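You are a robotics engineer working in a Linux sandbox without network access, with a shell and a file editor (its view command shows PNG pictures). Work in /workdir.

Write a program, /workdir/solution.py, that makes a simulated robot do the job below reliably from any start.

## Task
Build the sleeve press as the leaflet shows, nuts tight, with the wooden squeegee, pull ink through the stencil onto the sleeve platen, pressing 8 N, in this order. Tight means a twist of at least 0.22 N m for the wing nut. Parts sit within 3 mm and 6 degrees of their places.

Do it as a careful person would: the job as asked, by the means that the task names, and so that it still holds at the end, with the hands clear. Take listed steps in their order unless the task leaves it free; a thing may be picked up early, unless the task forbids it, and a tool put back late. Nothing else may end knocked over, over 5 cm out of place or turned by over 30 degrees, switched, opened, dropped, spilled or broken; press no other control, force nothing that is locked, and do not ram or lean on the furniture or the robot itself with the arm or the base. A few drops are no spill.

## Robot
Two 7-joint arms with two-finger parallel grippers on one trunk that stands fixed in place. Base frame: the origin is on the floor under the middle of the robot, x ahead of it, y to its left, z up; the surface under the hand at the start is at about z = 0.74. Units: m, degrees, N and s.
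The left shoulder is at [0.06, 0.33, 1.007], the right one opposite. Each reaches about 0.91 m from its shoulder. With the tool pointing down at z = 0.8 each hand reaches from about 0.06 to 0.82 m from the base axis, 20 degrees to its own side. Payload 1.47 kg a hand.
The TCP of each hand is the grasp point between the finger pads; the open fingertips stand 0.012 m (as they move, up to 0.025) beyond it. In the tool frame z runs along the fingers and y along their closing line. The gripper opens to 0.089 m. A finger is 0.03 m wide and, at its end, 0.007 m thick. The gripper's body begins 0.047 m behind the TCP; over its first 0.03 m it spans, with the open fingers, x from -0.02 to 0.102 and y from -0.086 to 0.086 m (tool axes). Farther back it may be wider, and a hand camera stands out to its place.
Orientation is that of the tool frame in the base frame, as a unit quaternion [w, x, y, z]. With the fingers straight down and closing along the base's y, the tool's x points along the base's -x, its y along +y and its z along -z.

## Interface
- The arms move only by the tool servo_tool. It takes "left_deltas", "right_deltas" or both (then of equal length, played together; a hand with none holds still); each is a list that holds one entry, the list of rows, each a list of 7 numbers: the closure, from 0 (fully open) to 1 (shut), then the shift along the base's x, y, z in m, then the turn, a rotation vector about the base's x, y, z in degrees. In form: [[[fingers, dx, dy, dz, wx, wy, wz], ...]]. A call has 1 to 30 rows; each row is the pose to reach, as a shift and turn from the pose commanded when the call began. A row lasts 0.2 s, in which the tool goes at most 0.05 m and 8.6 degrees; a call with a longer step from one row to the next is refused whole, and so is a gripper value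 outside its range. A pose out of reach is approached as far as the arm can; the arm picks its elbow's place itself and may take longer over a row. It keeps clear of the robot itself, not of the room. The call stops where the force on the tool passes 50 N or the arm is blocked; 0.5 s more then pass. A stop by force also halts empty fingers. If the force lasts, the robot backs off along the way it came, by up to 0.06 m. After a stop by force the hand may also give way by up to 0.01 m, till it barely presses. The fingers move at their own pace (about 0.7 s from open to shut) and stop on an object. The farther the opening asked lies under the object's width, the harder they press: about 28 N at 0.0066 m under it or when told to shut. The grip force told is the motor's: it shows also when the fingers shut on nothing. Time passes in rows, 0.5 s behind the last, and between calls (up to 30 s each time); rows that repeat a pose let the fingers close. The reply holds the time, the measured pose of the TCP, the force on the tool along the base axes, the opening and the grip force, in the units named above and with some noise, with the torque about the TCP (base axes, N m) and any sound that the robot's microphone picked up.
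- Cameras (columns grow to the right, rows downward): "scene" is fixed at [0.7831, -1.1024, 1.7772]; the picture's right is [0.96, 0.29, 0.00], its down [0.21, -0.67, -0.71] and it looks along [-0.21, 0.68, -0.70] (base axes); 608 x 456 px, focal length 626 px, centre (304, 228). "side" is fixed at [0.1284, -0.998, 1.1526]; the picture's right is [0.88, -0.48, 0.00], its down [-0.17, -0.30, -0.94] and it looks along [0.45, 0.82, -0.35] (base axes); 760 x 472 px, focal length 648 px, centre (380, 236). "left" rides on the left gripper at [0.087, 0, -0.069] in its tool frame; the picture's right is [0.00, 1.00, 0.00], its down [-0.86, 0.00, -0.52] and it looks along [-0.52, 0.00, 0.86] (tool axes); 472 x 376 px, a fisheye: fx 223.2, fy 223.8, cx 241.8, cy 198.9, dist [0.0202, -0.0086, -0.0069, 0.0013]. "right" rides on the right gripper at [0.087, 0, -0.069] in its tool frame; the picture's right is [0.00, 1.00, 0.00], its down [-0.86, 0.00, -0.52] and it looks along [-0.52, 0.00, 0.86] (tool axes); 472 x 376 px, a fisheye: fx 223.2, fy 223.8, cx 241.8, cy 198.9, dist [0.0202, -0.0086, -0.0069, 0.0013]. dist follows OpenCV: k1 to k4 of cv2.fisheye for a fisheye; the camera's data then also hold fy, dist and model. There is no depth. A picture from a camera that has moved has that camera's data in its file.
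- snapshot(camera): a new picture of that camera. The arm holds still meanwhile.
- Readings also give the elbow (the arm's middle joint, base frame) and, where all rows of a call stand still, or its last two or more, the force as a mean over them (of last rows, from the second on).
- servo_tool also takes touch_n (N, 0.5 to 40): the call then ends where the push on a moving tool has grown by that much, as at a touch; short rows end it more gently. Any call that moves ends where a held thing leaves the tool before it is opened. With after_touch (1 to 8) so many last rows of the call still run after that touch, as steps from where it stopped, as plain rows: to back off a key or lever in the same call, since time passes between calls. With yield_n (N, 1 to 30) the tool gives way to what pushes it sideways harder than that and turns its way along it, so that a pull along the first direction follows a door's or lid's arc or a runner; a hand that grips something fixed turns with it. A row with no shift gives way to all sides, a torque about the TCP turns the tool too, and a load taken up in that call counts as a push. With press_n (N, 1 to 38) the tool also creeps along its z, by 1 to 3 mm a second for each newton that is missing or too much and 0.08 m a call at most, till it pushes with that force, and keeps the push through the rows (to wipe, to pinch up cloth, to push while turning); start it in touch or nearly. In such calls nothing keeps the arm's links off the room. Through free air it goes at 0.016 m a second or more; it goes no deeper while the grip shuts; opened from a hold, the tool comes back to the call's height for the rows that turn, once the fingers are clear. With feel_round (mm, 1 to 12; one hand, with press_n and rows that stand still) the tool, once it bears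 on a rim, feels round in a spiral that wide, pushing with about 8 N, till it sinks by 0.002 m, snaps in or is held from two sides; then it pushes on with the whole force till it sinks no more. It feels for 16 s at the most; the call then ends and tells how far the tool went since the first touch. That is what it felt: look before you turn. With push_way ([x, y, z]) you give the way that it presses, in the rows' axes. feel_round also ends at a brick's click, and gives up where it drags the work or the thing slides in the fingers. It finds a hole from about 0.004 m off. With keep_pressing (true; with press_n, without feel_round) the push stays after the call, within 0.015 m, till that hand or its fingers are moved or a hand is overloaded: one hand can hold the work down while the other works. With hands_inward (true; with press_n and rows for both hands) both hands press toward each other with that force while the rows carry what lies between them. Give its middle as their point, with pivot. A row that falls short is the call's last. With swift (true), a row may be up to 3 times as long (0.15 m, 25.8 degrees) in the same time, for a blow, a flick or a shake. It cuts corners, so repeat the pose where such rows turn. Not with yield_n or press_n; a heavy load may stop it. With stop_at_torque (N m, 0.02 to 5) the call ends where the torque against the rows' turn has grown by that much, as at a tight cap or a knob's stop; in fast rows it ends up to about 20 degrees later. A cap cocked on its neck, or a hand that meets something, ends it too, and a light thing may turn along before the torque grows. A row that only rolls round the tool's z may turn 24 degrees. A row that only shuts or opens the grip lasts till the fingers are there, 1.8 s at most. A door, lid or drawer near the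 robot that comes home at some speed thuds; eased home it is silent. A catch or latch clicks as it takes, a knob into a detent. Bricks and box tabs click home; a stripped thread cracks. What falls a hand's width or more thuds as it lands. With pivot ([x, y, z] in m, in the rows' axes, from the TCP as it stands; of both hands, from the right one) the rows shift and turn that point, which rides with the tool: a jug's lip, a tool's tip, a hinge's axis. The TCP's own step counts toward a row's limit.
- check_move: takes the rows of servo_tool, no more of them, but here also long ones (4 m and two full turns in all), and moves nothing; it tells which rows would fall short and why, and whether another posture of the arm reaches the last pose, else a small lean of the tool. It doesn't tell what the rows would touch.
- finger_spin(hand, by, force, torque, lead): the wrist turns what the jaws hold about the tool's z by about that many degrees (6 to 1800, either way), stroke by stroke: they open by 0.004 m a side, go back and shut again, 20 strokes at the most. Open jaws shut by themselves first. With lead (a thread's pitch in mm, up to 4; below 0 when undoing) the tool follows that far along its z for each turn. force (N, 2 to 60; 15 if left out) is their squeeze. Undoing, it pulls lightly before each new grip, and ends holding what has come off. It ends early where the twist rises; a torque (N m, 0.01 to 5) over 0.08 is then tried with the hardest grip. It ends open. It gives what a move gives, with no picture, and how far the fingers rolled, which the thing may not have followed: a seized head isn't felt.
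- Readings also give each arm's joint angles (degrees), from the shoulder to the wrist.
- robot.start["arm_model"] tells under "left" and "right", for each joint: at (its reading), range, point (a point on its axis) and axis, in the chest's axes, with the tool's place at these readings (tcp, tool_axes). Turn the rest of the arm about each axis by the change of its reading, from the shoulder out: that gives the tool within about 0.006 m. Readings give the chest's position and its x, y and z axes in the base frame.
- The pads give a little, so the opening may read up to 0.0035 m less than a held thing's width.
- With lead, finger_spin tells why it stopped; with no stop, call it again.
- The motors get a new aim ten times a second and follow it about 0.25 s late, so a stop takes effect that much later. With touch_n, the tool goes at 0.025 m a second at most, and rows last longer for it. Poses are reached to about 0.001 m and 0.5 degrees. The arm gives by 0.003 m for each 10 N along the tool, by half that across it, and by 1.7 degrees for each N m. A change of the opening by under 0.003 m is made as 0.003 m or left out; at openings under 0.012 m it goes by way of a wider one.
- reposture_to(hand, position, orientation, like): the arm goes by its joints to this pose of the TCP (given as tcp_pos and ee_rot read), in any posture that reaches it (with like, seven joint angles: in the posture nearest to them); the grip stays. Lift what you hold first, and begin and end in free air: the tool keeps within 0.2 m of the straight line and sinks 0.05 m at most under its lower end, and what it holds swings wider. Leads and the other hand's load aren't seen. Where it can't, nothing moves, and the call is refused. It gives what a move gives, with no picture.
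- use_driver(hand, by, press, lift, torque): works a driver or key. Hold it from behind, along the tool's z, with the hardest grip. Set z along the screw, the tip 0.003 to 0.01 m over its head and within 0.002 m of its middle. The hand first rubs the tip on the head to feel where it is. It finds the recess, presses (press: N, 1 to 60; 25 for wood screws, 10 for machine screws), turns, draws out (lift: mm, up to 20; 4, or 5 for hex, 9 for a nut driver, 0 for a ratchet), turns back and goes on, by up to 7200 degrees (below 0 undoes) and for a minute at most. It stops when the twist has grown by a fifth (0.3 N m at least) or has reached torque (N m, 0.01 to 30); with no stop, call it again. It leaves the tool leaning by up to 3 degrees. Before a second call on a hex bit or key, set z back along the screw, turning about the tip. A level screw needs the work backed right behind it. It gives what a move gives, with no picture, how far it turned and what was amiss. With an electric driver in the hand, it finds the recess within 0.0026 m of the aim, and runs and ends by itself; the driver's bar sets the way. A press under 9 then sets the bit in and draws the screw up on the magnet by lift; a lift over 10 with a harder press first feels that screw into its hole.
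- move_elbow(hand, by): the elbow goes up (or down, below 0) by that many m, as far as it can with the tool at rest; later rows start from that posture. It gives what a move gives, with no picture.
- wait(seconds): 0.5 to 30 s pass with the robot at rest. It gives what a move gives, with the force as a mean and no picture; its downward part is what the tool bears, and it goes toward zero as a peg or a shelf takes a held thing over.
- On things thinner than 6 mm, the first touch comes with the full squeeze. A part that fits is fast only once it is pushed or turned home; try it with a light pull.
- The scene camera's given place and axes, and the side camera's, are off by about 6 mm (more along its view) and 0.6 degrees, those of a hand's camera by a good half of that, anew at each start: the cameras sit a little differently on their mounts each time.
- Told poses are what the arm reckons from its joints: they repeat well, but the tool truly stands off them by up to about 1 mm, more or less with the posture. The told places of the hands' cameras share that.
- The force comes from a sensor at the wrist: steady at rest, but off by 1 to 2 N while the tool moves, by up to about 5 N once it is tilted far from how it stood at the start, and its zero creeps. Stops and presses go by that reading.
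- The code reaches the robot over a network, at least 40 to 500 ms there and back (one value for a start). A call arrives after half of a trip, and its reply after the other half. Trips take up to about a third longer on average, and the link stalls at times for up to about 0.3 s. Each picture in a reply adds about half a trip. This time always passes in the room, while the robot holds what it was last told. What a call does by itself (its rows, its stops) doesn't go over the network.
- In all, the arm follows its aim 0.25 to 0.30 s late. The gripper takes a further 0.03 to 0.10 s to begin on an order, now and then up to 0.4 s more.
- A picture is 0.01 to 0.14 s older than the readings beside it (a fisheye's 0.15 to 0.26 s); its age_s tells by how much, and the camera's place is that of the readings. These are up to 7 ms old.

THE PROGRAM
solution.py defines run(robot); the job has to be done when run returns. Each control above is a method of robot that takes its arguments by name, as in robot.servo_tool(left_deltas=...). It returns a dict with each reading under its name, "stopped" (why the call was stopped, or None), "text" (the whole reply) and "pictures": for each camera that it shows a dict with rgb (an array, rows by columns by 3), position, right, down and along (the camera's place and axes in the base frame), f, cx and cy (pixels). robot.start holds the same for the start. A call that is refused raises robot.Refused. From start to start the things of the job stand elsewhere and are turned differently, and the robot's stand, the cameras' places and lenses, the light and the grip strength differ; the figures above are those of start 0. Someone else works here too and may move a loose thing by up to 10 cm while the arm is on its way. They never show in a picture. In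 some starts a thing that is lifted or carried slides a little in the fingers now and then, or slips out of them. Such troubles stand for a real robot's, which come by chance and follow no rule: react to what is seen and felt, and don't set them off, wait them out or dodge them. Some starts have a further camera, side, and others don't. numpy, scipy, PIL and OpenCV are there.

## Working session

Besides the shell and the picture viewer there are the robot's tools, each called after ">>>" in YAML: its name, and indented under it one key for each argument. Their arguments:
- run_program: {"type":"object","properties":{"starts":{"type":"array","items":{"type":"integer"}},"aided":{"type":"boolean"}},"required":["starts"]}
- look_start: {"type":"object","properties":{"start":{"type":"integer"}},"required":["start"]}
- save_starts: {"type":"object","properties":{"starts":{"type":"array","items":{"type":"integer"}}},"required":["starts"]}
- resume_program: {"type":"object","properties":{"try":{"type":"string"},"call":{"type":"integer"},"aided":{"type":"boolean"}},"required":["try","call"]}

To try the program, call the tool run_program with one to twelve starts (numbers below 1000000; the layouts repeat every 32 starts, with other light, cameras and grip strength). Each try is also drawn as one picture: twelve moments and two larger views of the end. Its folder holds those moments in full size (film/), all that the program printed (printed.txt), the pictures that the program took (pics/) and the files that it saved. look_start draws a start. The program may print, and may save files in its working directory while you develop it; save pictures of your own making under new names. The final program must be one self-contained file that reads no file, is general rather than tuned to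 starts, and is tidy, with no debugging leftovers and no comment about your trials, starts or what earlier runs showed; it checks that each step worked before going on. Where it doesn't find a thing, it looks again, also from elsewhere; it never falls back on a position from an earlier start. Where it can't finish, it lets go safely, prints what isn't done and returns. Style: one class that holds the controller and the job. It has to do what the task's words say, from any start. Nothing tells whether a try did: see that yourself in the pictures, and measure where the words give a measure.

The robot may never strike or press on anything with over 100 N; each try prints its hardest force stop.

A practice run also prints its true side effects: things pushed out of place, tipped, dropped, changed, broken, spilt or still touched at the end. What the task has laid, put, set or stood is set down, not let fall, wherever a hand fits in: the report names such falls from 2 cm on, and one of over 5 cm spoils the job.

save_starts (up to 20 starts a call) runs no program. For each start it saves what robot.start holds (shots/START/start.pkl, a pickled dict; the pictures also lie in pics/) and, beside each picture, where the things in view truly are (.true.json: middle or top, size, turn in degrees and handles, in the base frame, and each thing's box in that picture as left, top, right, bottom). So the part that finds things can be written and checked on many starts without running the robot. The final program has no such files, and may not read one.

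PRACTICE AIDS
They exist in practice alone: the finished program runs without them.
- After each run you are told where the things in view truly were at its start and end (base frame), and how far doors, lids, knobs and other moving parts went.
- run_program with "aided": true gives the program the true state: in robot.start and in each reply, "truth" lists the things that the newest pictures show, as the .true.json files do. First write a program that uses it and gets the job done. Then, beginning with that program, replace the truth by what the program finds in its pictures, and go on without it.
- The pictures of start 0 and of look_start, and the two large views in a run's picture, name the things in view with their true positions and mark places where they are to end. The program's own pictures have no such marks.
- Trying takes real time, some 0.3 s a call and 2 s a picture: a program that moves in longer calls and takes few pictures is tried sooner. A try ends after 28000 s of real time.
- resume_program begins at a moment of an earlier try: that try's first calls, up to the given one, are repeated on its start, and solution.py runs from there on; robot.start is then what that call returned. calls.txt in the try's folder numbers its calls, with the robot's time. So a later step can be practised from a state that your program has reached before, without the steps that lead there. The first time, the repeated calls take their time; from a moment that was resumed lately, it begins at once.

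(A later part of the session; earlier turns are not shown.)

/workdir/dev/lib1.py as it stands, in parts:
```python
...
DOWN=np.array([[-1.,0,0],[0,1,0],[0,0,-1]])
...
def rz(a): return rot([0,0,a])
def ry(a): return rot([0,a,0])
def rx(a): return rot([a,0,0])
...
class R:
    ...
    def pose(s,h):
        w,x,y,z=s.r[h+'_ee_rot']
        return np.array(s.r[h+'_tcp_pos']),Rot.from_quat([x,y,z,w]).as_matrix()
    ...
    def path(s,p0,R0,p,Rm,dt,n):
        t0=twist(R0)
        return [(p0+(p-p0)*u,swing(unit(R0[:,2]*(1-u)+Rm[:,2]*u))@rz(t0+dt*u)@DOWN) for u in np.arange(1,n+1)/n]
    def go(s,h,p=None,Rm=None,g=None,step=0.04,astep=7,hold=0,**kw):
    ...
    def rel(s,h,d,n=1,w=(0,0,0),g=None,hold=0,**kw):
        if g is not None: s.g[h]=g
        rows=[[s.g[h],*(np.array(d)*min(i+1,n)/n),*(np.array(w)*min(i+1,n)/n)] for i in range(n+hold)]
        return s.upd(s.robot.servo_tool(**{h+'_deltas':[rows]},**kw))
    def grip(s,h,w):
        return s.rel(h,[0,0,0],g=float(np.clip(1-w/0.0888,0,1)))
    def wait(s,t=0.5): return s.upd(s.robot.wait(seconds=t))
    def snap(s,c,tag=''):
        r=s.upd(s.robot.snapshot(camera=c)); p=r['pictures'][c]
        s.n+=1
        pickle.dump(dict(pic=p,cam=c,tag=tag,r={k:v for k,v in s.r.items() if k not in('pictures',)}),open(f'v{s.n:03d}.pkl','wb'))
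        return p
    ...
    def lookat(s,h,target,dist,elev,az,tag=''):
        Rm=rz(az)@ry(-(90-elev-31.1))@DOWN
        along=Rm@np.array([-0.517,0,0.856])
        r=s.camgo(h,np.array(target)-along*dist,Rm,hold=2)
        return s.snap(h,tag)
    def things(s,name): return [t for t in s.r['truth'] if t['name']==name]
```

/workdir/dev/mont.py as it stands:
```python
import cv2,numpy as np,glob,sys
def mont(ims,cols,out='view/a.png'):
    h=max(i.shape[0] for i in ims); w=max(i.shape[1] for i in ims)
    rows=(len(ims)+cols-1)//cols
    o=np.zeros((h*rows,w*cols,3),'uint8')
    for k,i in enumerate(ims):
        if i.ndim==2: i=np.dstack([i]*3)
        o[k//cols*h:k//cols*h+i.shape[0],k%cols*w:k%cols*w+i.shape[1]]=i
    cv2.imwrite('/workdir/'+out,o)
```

View /workdir/view/a.png

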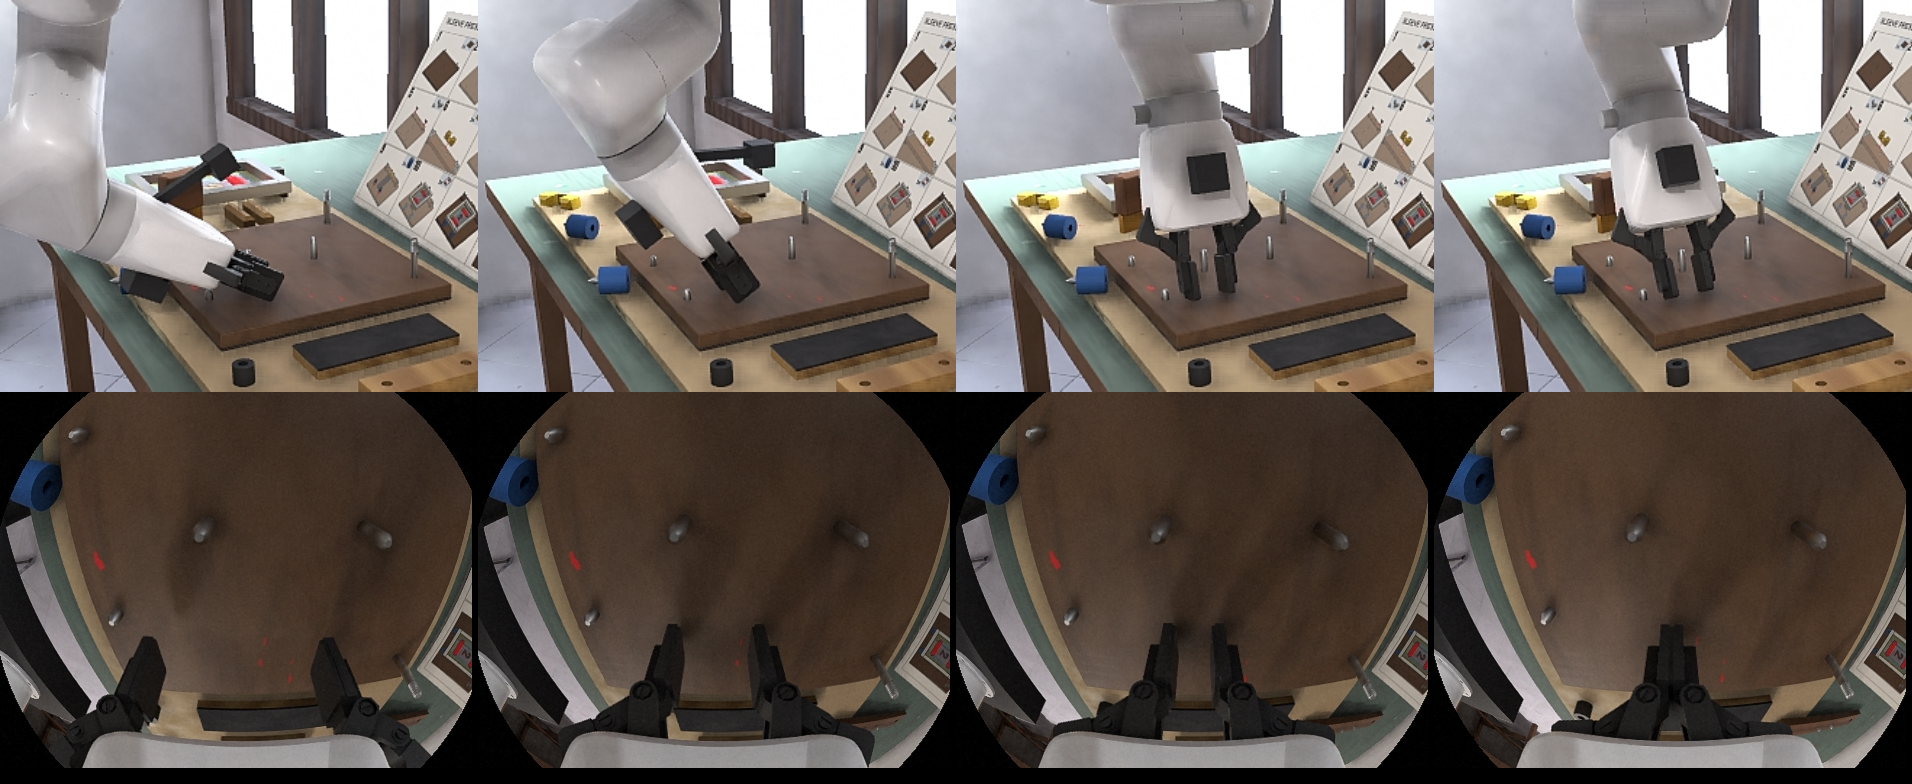

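```bash
cd /workdir
cat > dev/vis0.py <<'E'
import numpy as np, cv2, pickle, glob, sys
from scipy.spatial.transform import Rotation as Rot
from scipy.spatial import ConvexHull
sys.path.insert(0,'/workdir/dev')
from mont import mont
from types import SimpleNamespace as NS
def rot(v): return Rot.from_rotvec(v,degrees=True).as_matrix()
def unit(v): return v/np.linalg.norm(v,axis=-1,keepdims=True)
def frame(p=(0,0,0),R=None):
    T=np.eye(4); T[:3,3]=p
    if R is not None: T[:3,:3]=R if np.ndim(R)==2 else rot(R)
    return T
def apply(T,P): return P@T[:3,:3].T+T[:3,3]
inv=np.linalg.inv
def box(x,y,z): return np.array([[a,b,c] for a in x for b in y for c in z],float)
def turned(prof,x=0,y=0,n=32):
    a=np.arange(n)*2*np.pi/n
    return np.array([[x+r*np.cos(t),y+r*np.sin(t),z] for r,z in prof for t in a])
def shape(solids,rings=(),pitch=1.5):
    E=[];planes=[]
    for V in solids:
        h=ConvexHull(V); planes.append(np.unique(h.equations.round(5),axis=0))
        for i,(tri,nb) in enumerate(zip(h.simplices,h.neighbors)):
            for k,j in enumerate(nb):
                n1,n2=h.equations[i,:3],h.equations[j,:3]
                if j<i or n1@n2>0.9999: continue
                a,b=V[np.delete(tri,k)]; m=max(1,round(np.linalg.norm(b-a)/pitch))
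                for u in (np.arange(m)+.5)/m: E.append([*(a+u*(b-a)),*unit(b-a),*n1,*n2])
    for x,y,z,r,s in rings:
        m=round(2*np.pi*r/pitch)
        for t in np.arange(m)*2*np.pi/m:
            E.append([x+r*np.cos(t),y+r*np.sin(t),z,-np.sin(t),np.cos(t),0,0,0,s,0,0,s*1.001])
    E=np.array(E)
    S=NS(p=E[:,:3],t=E[:,3:6],n1=E[:,6:9],n2=E[:,9:],planes=planes,solids=solids)
    d=(S.n1*S.n2).sum(1); S.sharp=(d<0.8)|(d>1.0005)
    return S
def hidden(planes,P,eye):
    out=np.zeros(len(P),bool)
    for pl in planes:
        a=P@pl[:,:3].T+pl[:,3]; b=(eye-P)@pl[:,:3].T
        t=-a/np.where(np.abs(b)<1e-9,1e-9,b)
        lo=np.where(b<0,t,0).max(1).clip(0); hi=np.where(b>=0,t,1).min(1)
        out|=lo<hi
    return out
def view(pic,fix=np.eye(4)):
    T=frame(np.array(pic['position'])*1e3,Rot.from_matrix(np.array([pic['right'],pic['down'],pic['along']]).T).as_matrix())
    return NS(told=T,T=T@fix,f=np.array([pic['f'],pic.get('fy',pic['f'])]),c=np.array([pic['cx'],pic['cy']])-0.5,k=pic.get('dist'),rgb=pic['rgb'],img=pic['rgb'].astype('float32'))
def project(v,P,T=None):
    T=v.T if T is None else T
    Q=(P-T[:3,3])@T[:3,:3]
    if v.k is None: return Q[...,:2]/Q[...,2:]*v.f+v.c
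    r=np.hypot(Q[...,0],Q[...,1])+1e-9; th=np.arctan2(r,Q[...,2]); t2=th*th
    d=th*(1+t2*(v.k[0]+t2*(v.k[1]+t2*(v.k[2]+t2*v.k[3]))))
    return Q[...,:2]*(d/r)[...,None]*v.f+v.c
def sample(img,uv):
    sh=uv.shape[:-1]; uv=uv.reshape(sh[0],-1,2).astype('float32')
    return cv2.remap(img,uv,None,cv2.INTER_LINEAR).reshape(*sh,*img.shape[2:])
def visible(S,T,v):
    eye=apply(inv(T),v.T[:3,3]); d=eye-S.p
    a,b=(S.n1*d).sum(1),(S.n2*d).sum(1)
    i=np.flatnonzero((a*b<0)|(S.sharp&(a>0)&(b>0)))
    i=i[~hidden(S.planes,S.p[i]+0.25*unit(S.n1[i]+S.n2[i]),eye)]
    return i,(a*b<0)[i]
def match(S,T,v,reach,sil=False):
    i,s=visible(S,T,v)
    if sil: i=i[s]
    P=apply(T,S.p[i]); uv=project(v,P)
    ok=(np.linalg.norm(uv-v.c,axis=1)<235)&(uv[:,1]>8)&(uv[:,1]<(np.where(abs(uv[:,0]-242)<170,230,300)))&(uv[:,0]>8)&(uv[:,0]<464)
    i,P,uv=i[ok],P[ok],uv[ok]
    if len(i)==0: return np.zeros((0,3)),np.zeros((0,2)),np.zeros((0,2)),np.zeros(0)
    t=unit(project(v,P+0.1*S.t[i]@T[:3,:3].T)-uv); n=t[:,::-1]*[1,-1]
    o=np.arange(-reach-1,reach+1.1,0.5)
    L=sum(sample(v.img,uv[:,None]+n[:,None]*o[:,None]+k*t[:,None]) for k in(-1,0,1))/3
    g=np.linalg.norm(L[:,3:]+L[:,2:-1]-L[:,1:-2]-L[:,:-3],axis=2)/2; o=(o[3:]+o[:-3])/2
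    pk=(g[:,1:-1]>=g[:,2:])&(g[:,1:-1]>g[:,:-2])
    sc=pk*np.sqrt(g[:,1:-1])*np.exp(-0.5*(o[1:-1]/reach)**2)
    j=sc.argmax(1)+1; r=np.arange(len(j))
    a,b,c=g[r,j-1],g[r,j],g[r,j+1]
    off=o[j]+0.25*(a-c)/np.minimum(a-2*b+c,-1e-6)
    w=np.clip(b/15,0,1)*(sc.max(1)>0)
    return S.p[i],n,uv+n*off[:,None],w
def gn(res,n,prior,scale):
    x=np.zeros(n)
    r0,w=res(x); J=np.stack([(res(0.01*e)[0]-r0)/0.01 for e in np.eye(n)],1)
    for k in range(4):
        r=r0+J@x; W=w/(1+(r/scale)**2)
        x=-np.linalg.solve(J.T@(J*W[:,None])+np.diag(prior),J.T@(W*r0))
    return x,np.sqrt((W*r*r).sum()/W.sum())
def calib(objs,V,free=True):
    # objs: [(shape,T)] moved together
    fix=np.eye(4); G=np.eye(4); c0=objs[0][1][:3,3]
    for reach in (10,8,5,4,3,2,2):
        M=[]
        for v in V:
            v.T=v.told@fix
            for S,T in objs:
                P,n,uv,w=match(S,G@T,v,reach)
                M.append((v,apply(G@T,P),n,uv,w))
        mv=lambda x: frame(c0+x[6:9],x[9:12])@frame(-c0)
        def res(x):
            F=fix@frame(x[:3],x[3:6]); D=mv(x)
            return np.concatenate([((project(v,apply(D,P),v.told@F)-uv)*n).sum(1) for v,P,n,uv,w in M]),np.concatenate([m[4] for m in M])
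        x,e=gn(res,12,[.1]*3+[3]*3+([.01]*3+[1e6,1e6,.01] if free else [1e7]*6),reach/4)
        fix=fix@frame(x[:3],x[3:6]); G=mv(x)@G
    for v in V: v.T=v.told@fix
    print('fix',fix[:3,3].round(2),Rot.from_matrix(fix[:3,:3]).as_rotvec(degrees=True).round(2),'obj',(G@objs[0][1])[:3,3].round(2),Rot.from_matrix(G[:3,:3]).as_rotvec(degrees=True).round(2),'rms',round(e,3))
    return fix,G
def fit(S,T,V,prior=[.01]*6,reaches=(5,4,3,2,2,1.5)):
    for reach in reaches:
        M=[(v,*match(S,T,v,reach)) for v in V]
        mv=lambda x: frame(T[:3,3]+x[:3],rot(x[3:])@T[:3,:3])
        def res(x):
            D=mv(x)
            return np.concatenate([((project(v,apply(D,P))-uv)*n).sum(1) for v,P,n,uv,w in M]),np.concatenate([m[4] for m in M])
        x,e=gn(res,6,prior,reach/4); T=mv(x)
    return T,e
def crop(v,c,size,px=360,objs=(),gain=1.0,up=None):
    # virtual pinhole crop aimed at c, size mm across at c
    eye=v.T[:3,3]; z=unit(c-eye); x=unit(np.cross(z,[0,0,1.]) if up is None else np.cross(z,up)); y=np.cross(z,x)
    g=(np.arange(px)-px/2+.5)*size/px
    P=c+g[None,:,None]*x+g[:,None,None]*y
    im=cv2.remap(v.rgb,project(v,P).astype('float32'),None,cv2.INTER_CUBIC)[...,::-1]
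    im=(im*gain).clip(0,255).astype('uint8').copy()
    for S,T in objs:
        i,s=visible(S,T,v); Q=apply(T,S.p[i])-eye
        Q=Q/(Q@z)[:,None]*np.linalg.norm(c-eye)
        for a,b in zip(Q@x,Q@y): cv2.circle(im,(int((a*px/size+px/2)),int((b*px/size+px/2))),1,(0,255,0),-1)
    return im
def ortho(v,T,xr,yr,k=4,gain=1.,grid=10):
    # plane z=0 of T; picture right = x, up = y
    X,Y=np.meshgrid(np.arange(xr[0],xr[1],1/k),np.arange(yr[1],yr[0],-1/k))
    im=cv2.remap(v.rgb,project(v,apply(T,np.dstack([X,Y,0*X]))).astype('float32'),None,cv2.INTER_CUBIC)[...,::-1]
    im=(im*gain).clip(0,255).astype('uint8').copy()
    if grid:
      for x in range(-500,500,grid):
        for y in range(-500,500,grid):
            if xr[0]<=x<xr[1] and yr[0]<y<=yr[1]: cv2.circle(im,(int((x-xr[0])*k),int((yr[1]-y)*k)),2 if x==0 or y==0 else 1,(0,0,255) if x==0 or y==0 else (0,255,0),-1)
    return im
def load(run):
    V=[]
    for f in sorted(glob.glob(f'/workdir/runs/{run}*/v*.pkl')):
        d=pickle.load(open(f,'rb')); v=view(d['pic']); v.tag=d['tag']; v.cam=d['cam']; v.r=d['r']; V.append(v)
    return V
E
cat > dev/t1.py <<'E'
from vis0 import *
V=[v for v in load('006') if v.cam=='right']
B=shape([box((-130,130),(-140,140),(-18,0))],pitch=5)
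T=frame([521,-90,770])
fix,G=calib([(B,T)],V[:8])
calib([(B,T)],V[:4]);calib([(B,T)],V[4:8]);calib([(B,T)],V[0:8:2])
for v in V: v.T=v.told@fix
T=G@T
mont([ortho(V[i],T,(-150,150),(-160,160),3,1.5) for i in (0,3)],2)
E
cd dev; python3 t1.py
```

```text
fix [ 1.51 -4.59 -8.54] [ 0.01  0.11 -0.14] obj [521.84 -89.4  769.82] [-0.    0.    0.03] rms 0.23
fix [ 3.16 -4.61 -7.34] [ 0.09 -0.17  0.36] obj [522.13 -89.45 768.7 ] [ 0.    0.   -0.56] rms 0.224
fix [ 1.46 -4.55 -8.66] [-0.01  0.11 -0.09] obj [521.82 -89.37 769.96] [ 0.    0.   -0.02] rms 0.225
fix [27.1  -0.66 -3.86] [ 0.15 -4.92  3.69] obj [525.64 -93.6  769.32] [ 0.    0.   -6.13] rms 0.345
```

View /workdir/view/a.png

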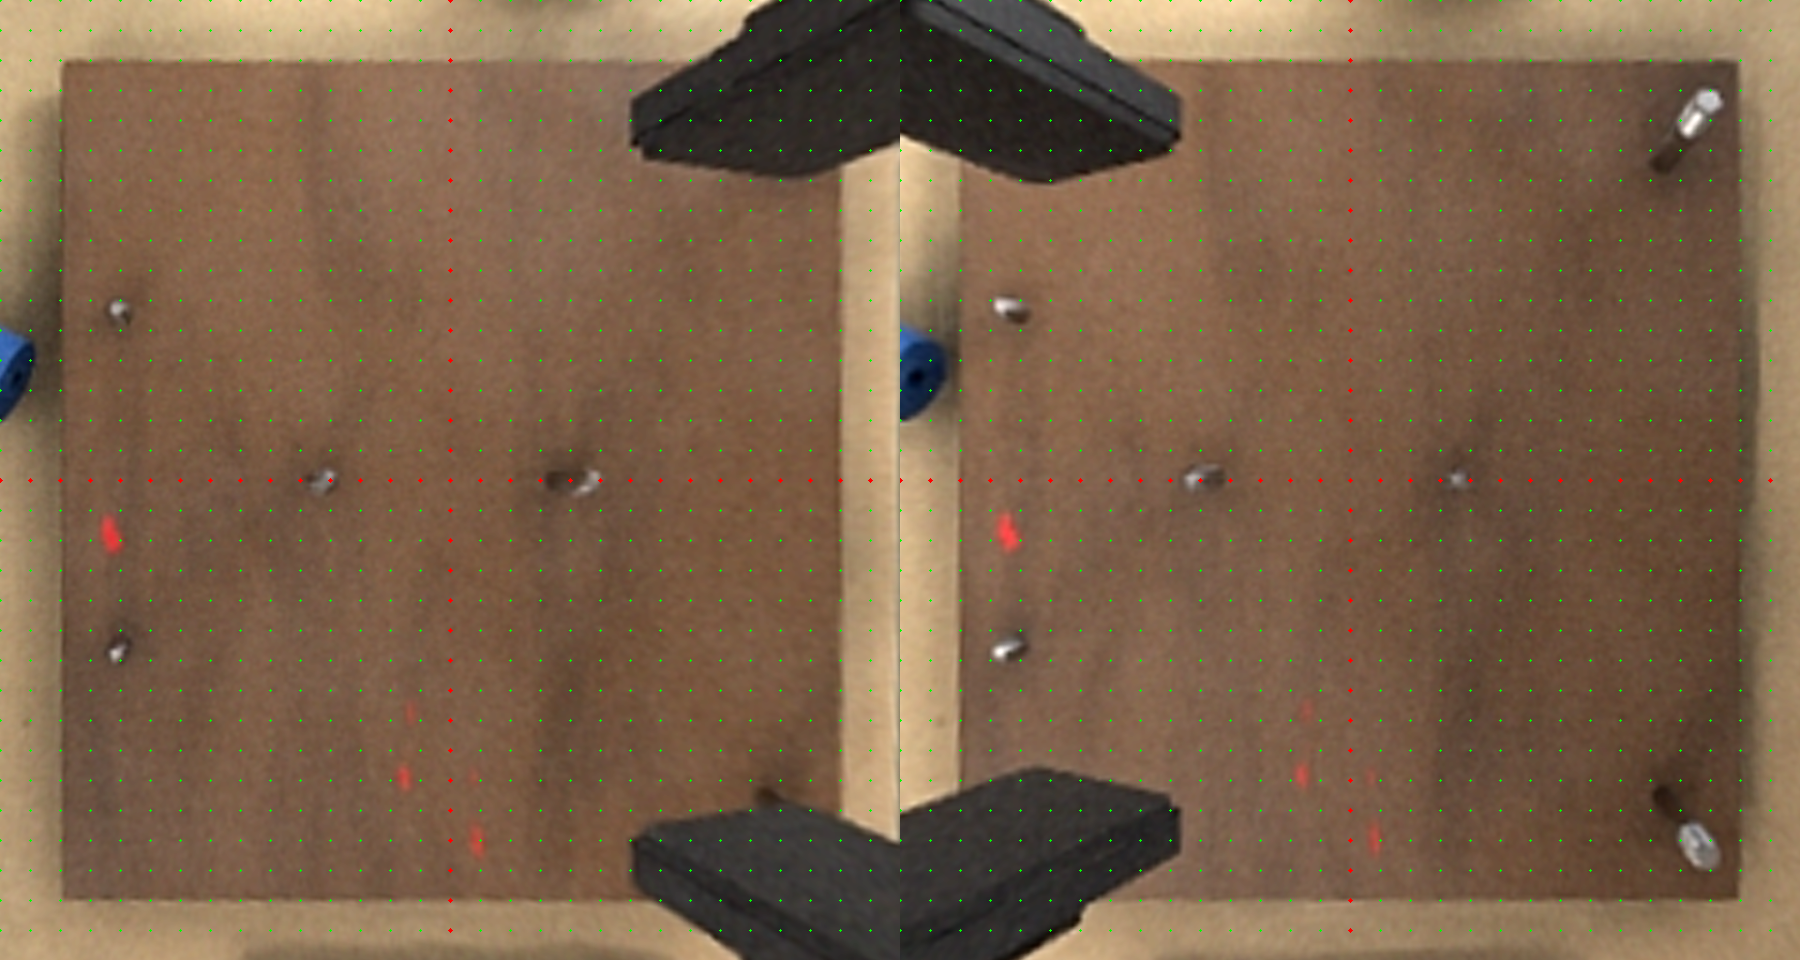

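```bash
cd /workdir; cat > dev/e4.py <<'E'
def cal(s,h,b):
    sg=1 if h=='right' else -1
    for az,el,d in ((0,75,.26),(-90,50,.23),(-180,85,.26),(-270,50,.23),(-135,90,.2)):
        s.lookat(h,b,d,el,az*sg,'base')
def up(s,h,z=0.93):
    p,_=s.pose(h); s.go(h,[p[0],p[1],max(z,p[2])])
def around(s,h,c,tag,L=((0,35),(-90,35),(-180,40),(-270,35),(-270,88)),d=0.13):
    for az,el in L:
        up(s,h,0.87)
        Rm=rz(az)@ry(-(90-el-31.1))@DOWN
        s.go(h,[c[0],c[1],0.87],Rm)
        s.lookat(h,c,d+(0.015 if el>80 else 0),el,az,tag)
def run(robot):
    t0=time.time(); print(t0)
    s=R(robot)
    T=robot.start['truth']
    def C(n,i=0): return np.array([t for t in T if t['name']==n][i]['centre'])
    b=C('press base'); b[2]=0.77
    mode={0.471:{0.06:'right',-0.09:'left'},0.421:{0.06:'under'}}[round(b[0],3)][round(b[1],2)]
    if mode=='right':
        s.go('left',[0.35,0.5,1.05]); h='right'; cal(s,h,b)
        around(s,h,b+[0.105,-0.105,0.03],'stud',((0,30),(-270,30)))
        around(s,h,b+[0.035,0,0.015],'pin',((0,30),(-270,30)))
        around(s,h,b+[-0.11,-0.057,0.005],'peg',((0,35),(-270,35)))
        around(s,h,C('wing nut',1),'nut')
        around(s,h,C('register rail'),'rail',((0,35),(0,88)))
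        around(s,h,C('rail washer'),'washer',((0,35),(0,88)))
        around(s,h,C('platen riser'),'riser',((0,35),(0,88)))
        around(s,h,C('rail spacer',1),'spacer',((0,35),(0,88)))
    if mode=='left':
        s.go('right',[0.35,-0.5,1.05]); h='left'; cal(s,h,b)
        around(s,h,C('register fork'),'fork')
        around(s,h,C('screen pad'),'pad',d=0.15)
        up(s,h,0.95)
        s.lookat(h,C('wooden squeegee'),0.19,40,0,'sq'); s.lookat(h,C('wooden squeegee'),0.19,40,-80,'sq'); s.lookat(h,C('wooden squeegee'),0.19,85,-80,'sq')
        s.lookat(h,C('sleeve screen'),0.2,88,-80,'screen')
        s.lookat(h,C('sleeve screen')+[0.1,0,0],0.15,45,-90,'screen')
        s.lookat(h,C('sleeve screen')+[0.1,0,0],0.15,45,-150,'screen')
    if mode=='under':
        s.go('right',[0.35,-0.5,1.05]); cal(s,'left',b); s.go('left',[0.35,0.5,1.05],rz(60)@DOWN); cal(s,'right',b)
        h='right'; t=[t for t in T if t['name']=='sleeve platen'][0]; c=C('sleeve platen')
        Rm=rz(t['yaw']-90+180)@DOWN
        s.go(h,c+[0,0,0.1],Rm); s.grip(h,0.075); s.go(h,[c[0],c[1],0.752+0.024]); r=s.grip(h,0.04); print(r['right_width'])
        s.snap(h,'hold'); F0=s.F(h); s.rel(h,[0,0,0.15],n=8); s.wait(1); print('platen',s.F(h)-F0,s.r[h+'_moment'])
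        s.go(h,[0.45,-0.1,0.98],rx(65)@rz(180)@DOWN)
        s.lookat('left',[0.45,-0.08,0.97],0.17,10,-90,'platen_under')
        s.lookat('left',[0.45,-0.08,0.97],0.17,10,-60,'platen_under')
        s.go('left',[0.35,0.4,1.0],rz(0)@DOWN)
        s.go(h,c+[0,0,0.1],Rm);s.go(h,[c[0],c[1],0.752+0.025]); s.grip(h,0.075); up(s,h); s.grip(h,0.0888)
        h='left'; c=C('sleeve screen'); Rm=rz(180)@DOWN
        s.go(h,c+[0,-0.067,0.1],Rm); s.grip(h,0.04); s.go(h,[c[0],c[1]-0.067,0.763+0.0255]); r=s.grip(h,0.0); print(r['left_width'])
        s.snap(h,'hold'); s.wait(1); F0=s.F(h); s.rel(h,[0,0,0.15],n=12); s.wait(1); print('screen',s.F(h)-F0,s.r[h+'_moment'],s.r['left_width'],s.things('sleeve screen'))
        s.snap(h,'hold')
        s.go(h,[0.45,0.2,1.04],rx(-60)@Rm,astep=3)
        p=np.array([0.45,0.2,1.04])+rx(-60)@np.array([0,0.067,-0.028])
        s.lookat('right',p,0.22,5,90,'screen_under')
        s.lookat('right',p+[-0.09,0,0],0.16,5,90,'screen_under')
        s.lookat('right',p+[0.09,0,0],0.16,5,90,'screen_under')
        print(s.things('sleeve screen'))
    print(time.time()-t0)
E
cat dev/lib1.py dev/e4.py > solution.py
```

```text
(no output)
```

>>> run_program:
  starts: [3,20,2]
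  aided: true

```text
start 3: the program ran to its end; ended at 181 s after 95 calls; force stops 0; side effects: none; picture: runs/007_start3/film.png
truly, at the start (base frame, m): rail spacer middle [0.317, -0.3, 0.761], turned -170.0 degrees; rail washer middle [0.531, -0.305, 0.762], turned -90.0 degrees; rail spacer middle [0.44, -0.318, 0.761], turned 162.0 degrees; rail washer middle [0.531, -0.361, 0.762], turned -90.0 degrees; register rail middle [0.596, -0.245, 0.762], turned -90.0 degrees; platen riser middle [0.487, -0.31, 0.761], turned 0.0 degrees; sleeve platen middle [0.471, -0.148, 0.758], turned -90.0 degrees; sleeve screen middle [0.515, 0.415, 0.769], turned -90.0 degrees; wing nut middle [0.297, -0.086, 0.749], turned 128.0 degrees; screen pad middle [0.335, 0.24, 0.767], turned 169.0 degrees; wing nut middle [0.382, -0.28, 0.76], turned -74.0 degrees; screen pad middle [0.368, 0.49, 0.767], turned -122.0 degrees; register fork middle [0.349, 0.362, 0.76], turned -73.0 degrees; wooden squeegee middle [0.449, 0.271, 0.789], turned 142.0 degrees; press base middle [0.471, 0.06, 0.783], turned -90.0 degrees; press board middle [0.471, 0.06, 0.755], turned -90.0 degrees
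truly, at the end (base frame, m): rail spacer middle [0.317, -0.3, 0.761], turned -170.0 degrees; rail washer middle [0.531, -0.305, 0.762], turned -90.0 degrees; rail spacer middle [0.44, -0.318, 0.761], turned 162.0 degrees; rail washer middle [0.531, -0.361, 0.762], turned -90.0 degrees; register rail middle [0.596, -0.245, 0.762], turned -90.0 degrees; platen riser middle [0.487, -0.31, 0.761], turned 0.0 degrees; sleeve platen middle [0.471, -0.148, 0.758], turned -90.0 degrees; sleeve screen middle [0.515, 0.415, 0.769], turned -90.0 degrees; wing nut middle [0.297, -0.086, 0.749], turned 128.0 degrees; screen pad middle [0.335, 0.24, 0.767], turned 169.0 degrees; wing nut middle [0.382, -0.28, 0.76], turned -74.0 degrees; screen pad middle [0.368, 0.49, 0.767], turned -122.0 degrees; register fork middle [0.349, 0.362, 0.76], turned -73.0 degrees; wooden squeegee middle [0.449, 0.271, 0.789], turned 142.0 degrees; red t-shirt middle [0.51, -0.637, 0.766], its own corners (two of the hem, then the upper outer ends) [[0.503, -0.655, 0.741], [0.561, -0.621, 0.741], [0.597, -0.599, 0.745], [0.437, -0.703, 0.741]], the middle of its top edge [0.625, -0.636, 0.741], 24% lying open; press base middle [0.471, 0.06, 0.783], turned -90.0 degrees
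1798748102.8480592
122.44274997711182

start 20: the program ran to its end; ended at 125 s after 68 calls; force stops 0; side effects: none; picture: runs/007_start20/film.png
truly, at the start (base frame, m): rail spacer middle [0.524, -0.381, 0.761], turned 165.0 degrees; rail washer middle [0.531, -0.455, 0.762], turned -90.0 degrees; rail spacer middle [0.316, -0.41, 0.761], turned -78.0 degrees; rail washer middle [0.531, -0.511, 0.762], turned -90.0 degrees; register rail middle [0.596, -0.395, 0.762], turned -90.0 degrees; platen riser middle [0.385, -0.492, 0.761], turned 7.0 degrees; sleeve platen middle [0.471, -0.298, 0.758], turned -90.0 degrees; sleeve screen middle [0.515, 0.265, 0.769], turned -90.0 degrees; wing nut middle [0.387, -0.396, 0.76], turned -91.0 degrees; screen pad middle [0.342, 0.184, 0.767], turned -4.0 degrees; wing nut middle [0.313, -0.533, 0.76], turned 158.0 degrees; screen pad middle [0.399, 0.138, 0.767], turned 80.0 degrees; register fork middle [0.32, 0.338, 0.76], turned -66.0 degrees; wooden squeegee middle [0.511, 0.12, 0.789], turned -90.0 degrees; press base middle [0.471, -0.09, 0.783], turned -90.0 degrees; press board middle [0.471, -0.09, 0.755], turned -90.0 degrees
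truly, at the end (base frame, m): rail spacer middle [0.524, -0.381, 0.761], turned 165.0 degrees; rail washer middle [0.531, -0.455, 0.762], turned -90.0 degrees; rail spacer middle [0.316, -0.41, 0.761], turned -78.0 degrees; rail washer middle [0.531, -0.511, 0.762], turned -90.0 degrees; register rail middle [0.596, -0.395, 0.762], turned -90.0 degrees; platen riser middle [0.385, -0.492, 0.761], turned 7.0 degrees; sleeve platen middle [0.471, -0.298, 0.758], turned -90.0 degrees; sleeve screen middle [0.515, 0.265, 0.769], turned -90.0 degrees; wing nut middle [0.387, -0.396, 0.76], turned -91.0 degrees; screen pad middle [0.342, 0.184, 0.767], turned -4.0 degrees; wing nut middle [0.313, -0.533, 0.76], turned 158.0 degrees; screen pad middle [0.399, 0.138, 0.767], turned 80.0 degrees; register fork middle [0.32, 0.338, 0.76], turned -66.0 degrees; wooden squeegee middle [0.511, 0.12, 0.789], turned -90.0 degrees; press board middle [0.471, -0.09, 0.755], turned -90.0 degrees; press base middle [0.471, -0.09, 0.783], turned -90.0 degrees
1798748103.028083
MISS left [ 0.001  -0.0007  0.042 ] [ 0.  -0.  -0.2] [  42.5 -103.6  -74.1  181.1  -90.    85.6 -137.9]
88.3278181552887

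start 2: the program ran to its end; ended at 142 s after 64 calls; force stops 0; side effects: sp screen is still touched; picture: runs/007_start2/film.png
truly, at the start (base frame, m): rail spacer middle [0.412, -0.309, 0.761], turned 129.0 degrees; rail washer middle [0.481, -0.305, 0.762], turned -90.0 degrees; rail spacer middle [0.348, -0.376, 0.761], turned -163.0 degrees; rail washer middle [0.481, -0.361, 0.762], turned -90.0 degrees; register rail middle [0.546, -0.245, 0.762], turned -90.0 degrees; platen riser middle [0.421, -0.237, 0.761], turned -90.0 degrees; sleeve platen middle [0.429, -0.162, 0.758], turned 82.0 degrees; sleeve screen middle [0.465, 0.415, 0.769], turned -90.0 degrees; wing nut middle [0.407, -0.366, 0.76], turned -42.0 degrees; screen pad middle [0.232, 0.448, 0.755], turned 174.0 degrees; wing nut middle [0.26, -0.16, 0.76], turned -127.0 degrees; screen pad middle [0.3, 0.576, 0.755], turned -99.0 degrees; register fork middle [0.298, 0.371, 0.76], turned -170.0 degrees; wooden squeegee middle [0.331, 0.253, 0.789], turned 46.0 degrees; press base middle [0.421, 0.06, 0.783], turned -90.0 degrees; press board middle [0.421, 0.06, 0.755], turned -90.0 degrees
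truly, at the end (base frame, m): rail spacer middle [0.412, -0.309, 0.761], turned 129.0 degrees; rail washer middle [0.481, -0.305, 0.762], turned -90.0 degrees; rail spacer middle [0.348, -0.376, 0.761], turned -163.0 degrees; rail washer middle [0.481, -0.361, 0.762], turned -90.0 degrees; register rail middle [0.546, -0.245, 0.762], turned -90.0 degrees; platen riser middle [0.421, -0.237, 0.761], turned -90.0 degrees; sleeve platen middle [0.429, -0.162, 0.758], turned 82.0 degrees; sleeve screen middle [0.449, 0.215, 0.973], turned -90.0 degrees; wing nut middle [0.409, -0.368, 0.76], turned -42.0 degrees; screen pad middle [0.232, 0.448, 0.755], turned 174.0 degrees; wing nut middle [0.258, -0.162, 0.759], turned -127.0 degrees; screen pad middle [0.3, 0.576, 0.755], turned -99.0 degrees; register fork middle [0.298, 0.371, 0.76], turned -170.0 degrees; wooden squeegee middle [0.331, 0.253, 0.789], turned 46.0 degrees; press base middle [0.421, 0.06, 0.783], turned -90.0 degrees; press board middle [0.421, 0.06, 0.755], turned -90.0 degrees
1798748102.753669
0.0559
platen [ 0.7  0.4 -2.5] [-0.01, 0.01, 0.0]
0.0181
screen [ 0.7  0.1 -4.1] [-0.1, -0.03, 0.01] 0.0181 [{'name': 'sleeve screen', 'centre': [0.465, 0.415, 0.918], 'size': [0.15, 0.218, 0.018], 'yaw': -90.0, 'tilt': 0, 'foot_top_z': [0.909, 0.928]}]
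[{'name': 'sleeve screen', 'centre': [0.449, 0.215, 0.973], 'size': [0.15, 0.218, 0.018], 'yaw': -90.0, 'tilt': 60, 'foot_top_z': [0.903, 1.043]}]
123.01665925979614
```

```bash
cd /workdir/dev; cat > t2.py <<'E'
from vis0 import *
B=shape([box((-130,130),(-140,140),(-18,0))],pitch=5)
def prep(run,c):
    V=load(run); out={}
    for h in('left','right'):
        W=[v for v in V if v.cam==h and v.tag=='base']
        if not W: continue
        fix,G=calib([(B,frame(c))],W); out[h]=G@frame(c)
        for v in V:
            if v.cam==h: v.T=v.told@fix
    return V,out
V3,B3=prep('007_start3',[471,60,770]); V20,B20=prep('007_start20',[471,-90,770]); V2,B2=prep('007_start2/',[421,60,770])
def tag(V,t): return [v for v in V if v.tag==t]
SIDE_Y=np.array([[0,0,-1],[-1,0,0],[0,1,0.]])  # plane x=const seen from -x
SIDE_X=np.array([[1,0,0],[0,0,-1],[0,1,0.]])
if __name__=='__main__':
    T=B3['right']; L=[]
    for t,p,hh in(('stud',(105,-105,0),50),('pin',(35,0,0),50),('peg',(-110,-57,0),50)):
        a,b=tag(V3,t)
        L+=[ortho(a,T@frame(p,SIDE_Y),(-12,12),(-6,hh),12,1.7,5),ortho(b,T@frame(p,SIDE_X),(-12,12),(-6,hh),12,1.7,5)]
    mont(L,6)
    L=[crop(v,np.array([382,-280,760.]),56,gain=1.2) for v in tag(V3,'nut')]+[crop(v,np.array([320,338,760.]),75,gain=1.) for v in tag(V20,'fork')]+[crop(v,np.array([342,184,767.]),60,gain=1.) for v in tag(V20,'pad')]
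    mont(L,5,'view/b.png')
E
sed -i "s#runs/{run}\*/v#runs/{run}{\"\" if run.endswith(\"/\") else \"*/\"}v#" vis0.py; python3 t2.py
```

```text
fix [0.05 2.71 4.75] [-0.07 -0.05 -0.04] obj [471.58  59.59 769.1 ] [-0.    0.    0.18] rms 0.203
fix [-2.3   1.62 -4.61] [ 0.28  0.28 -0.12] obj [471.13 -89.95 768.59] [-0.    0.    0.06] rms 0.307
fix [0.49 0.14 1.89] [-0.36  0.14 -0.93] obj [420.    59.64 768.3 ] [0.  0.  0.9] rms 0.287
fix [ 0.97  3.48 -4.03] [0.07 0.41 0.06] obj [421.18  60.02 769.29] [-0.    0.    0.22] rms 0.24
```

View /workdir/view/a.png

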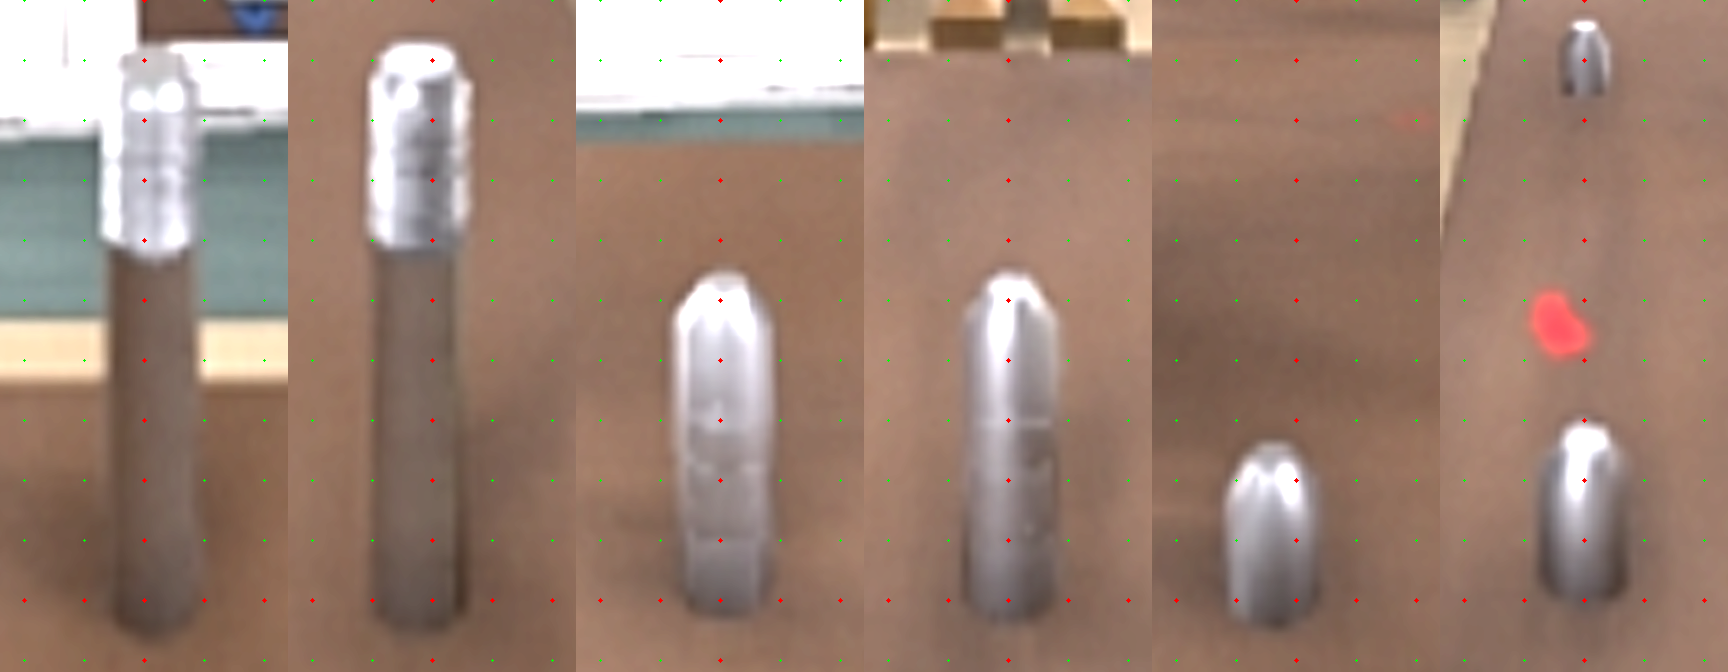

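View /workdir/view/b.png

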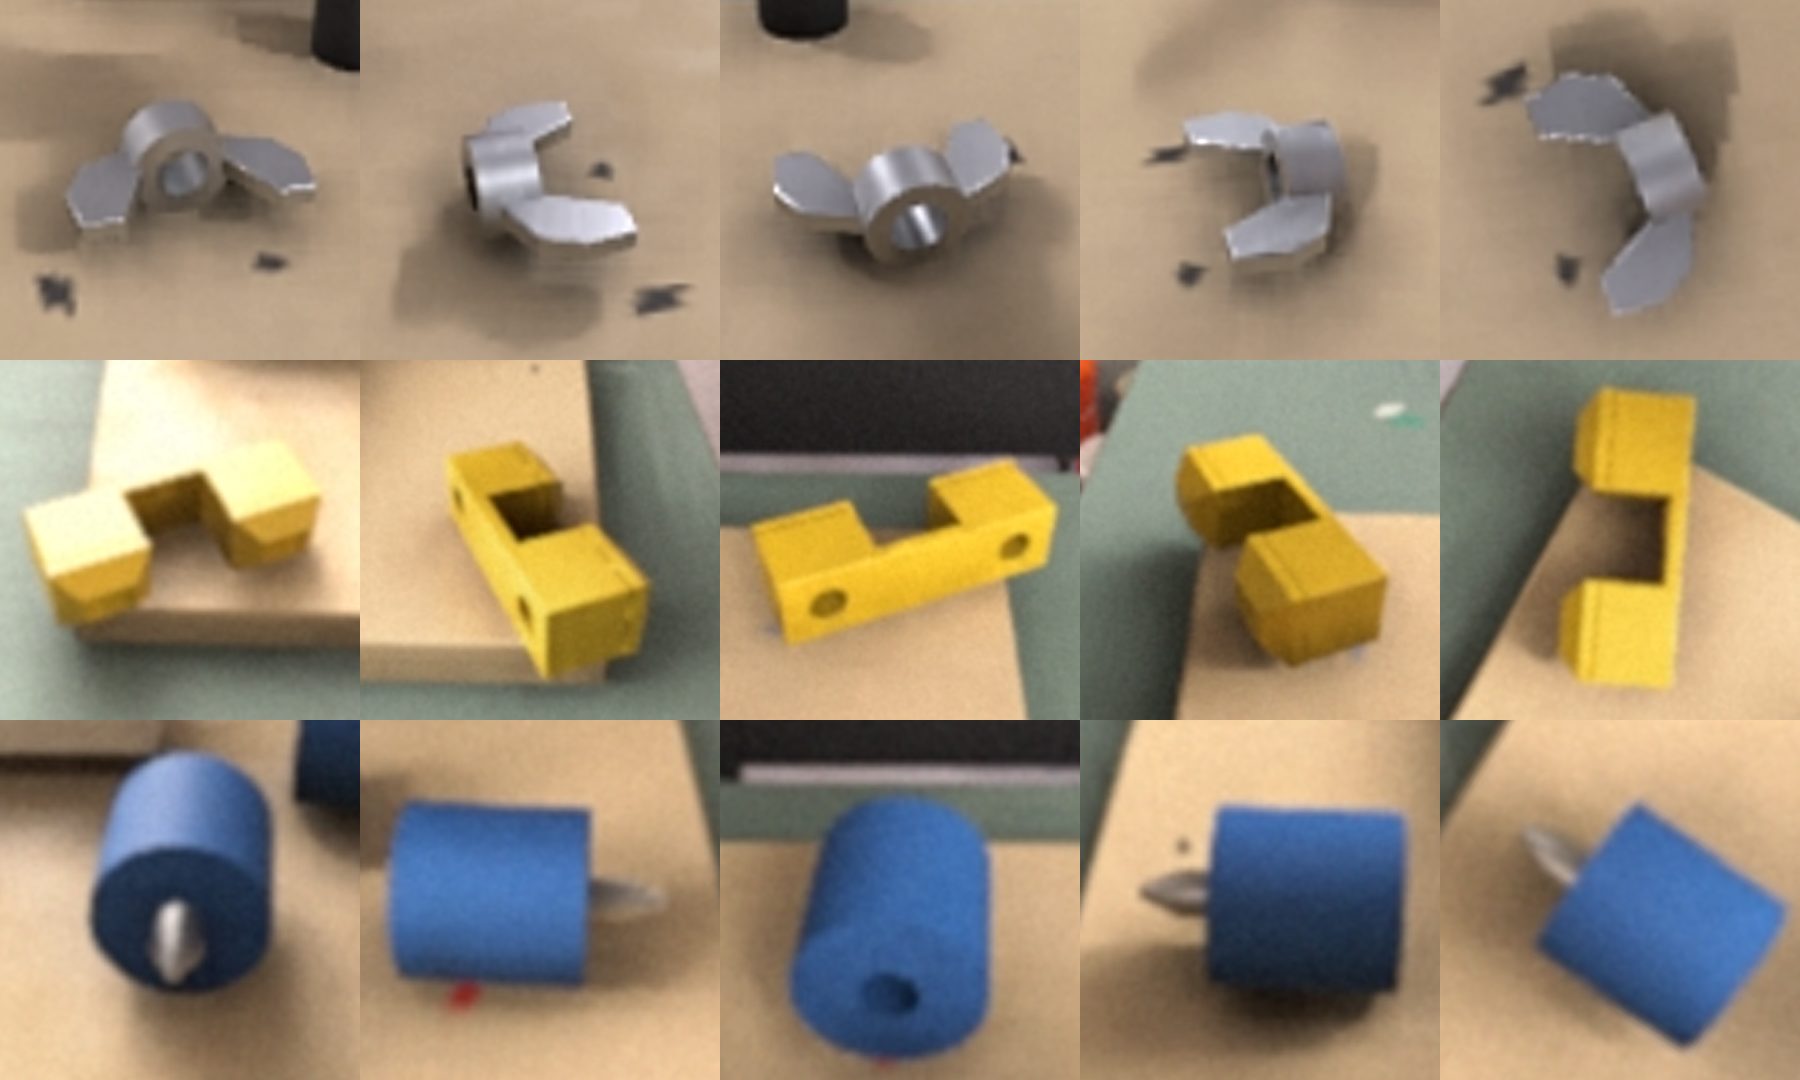

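```bash
cd /workdir/dev; cat > t3.py <<'E'
from t2 import *
rz=lambda a: rot([0,0,a])
L=[ortho(tag(V3,'nut')[4],frame([382,-280,761.5],rz(-74)),(-24,24),(-18,18),12,1.2,2)]
L+=[ortho(tag(V20,'fork')[4],frame([320,338,767],rz(-66)),(-36,36),(-18,18),9,1.,2)]
L+=[ortho(tag(V20,'pad')[4],frame([342,184,766],rz(-4)),(-24,24),(-25,25),9,1.,2)]
L+=[ortho(tag(V3,'rail')[1],frame([596,-245,763],rz(90)),(-40,130),(-25,25),3.8,1.5,5)]
L+=[ortho(tag(V3,'riser')[1],frame([487,-310,768],rz(90)),(-65,65),(-25,25),5,1.,5)]
L+=[ortho(tag(V3,'rail')[0],frame([596,-245,751],SIDE_Y),(-36,36),(0,30),9,1.5,2)]
L+=[ortho(tag(V3,'washer')[1],frame([531,-305,763]),(-16,16),(-16,16),12,1.2,2),ortho(tag(V3,'spacer')[1],frame([440,-318,769]),(-16,16),(-16,16),12,2,2),ortho(tag(V3,'washer')[0],frame([531,-305,751],SIDE_Y),(-16,16),(-6,26),12,1.2,2)]
mont(L,3)
L=[cv2.resize(v.rgb[::-1,::-1,::-1],None,fx=1,fy=1) for v in tag(V2,'platen_under')[:1]+tag(V2,'screen_under')+tag(V2,'hold')[2:]+tag(V20,'sq')+tag(V20,'screen')]
mont(L,4,'view/b.png')
E
python3 t3.py >/dev/null
```

```text
(no output)
```

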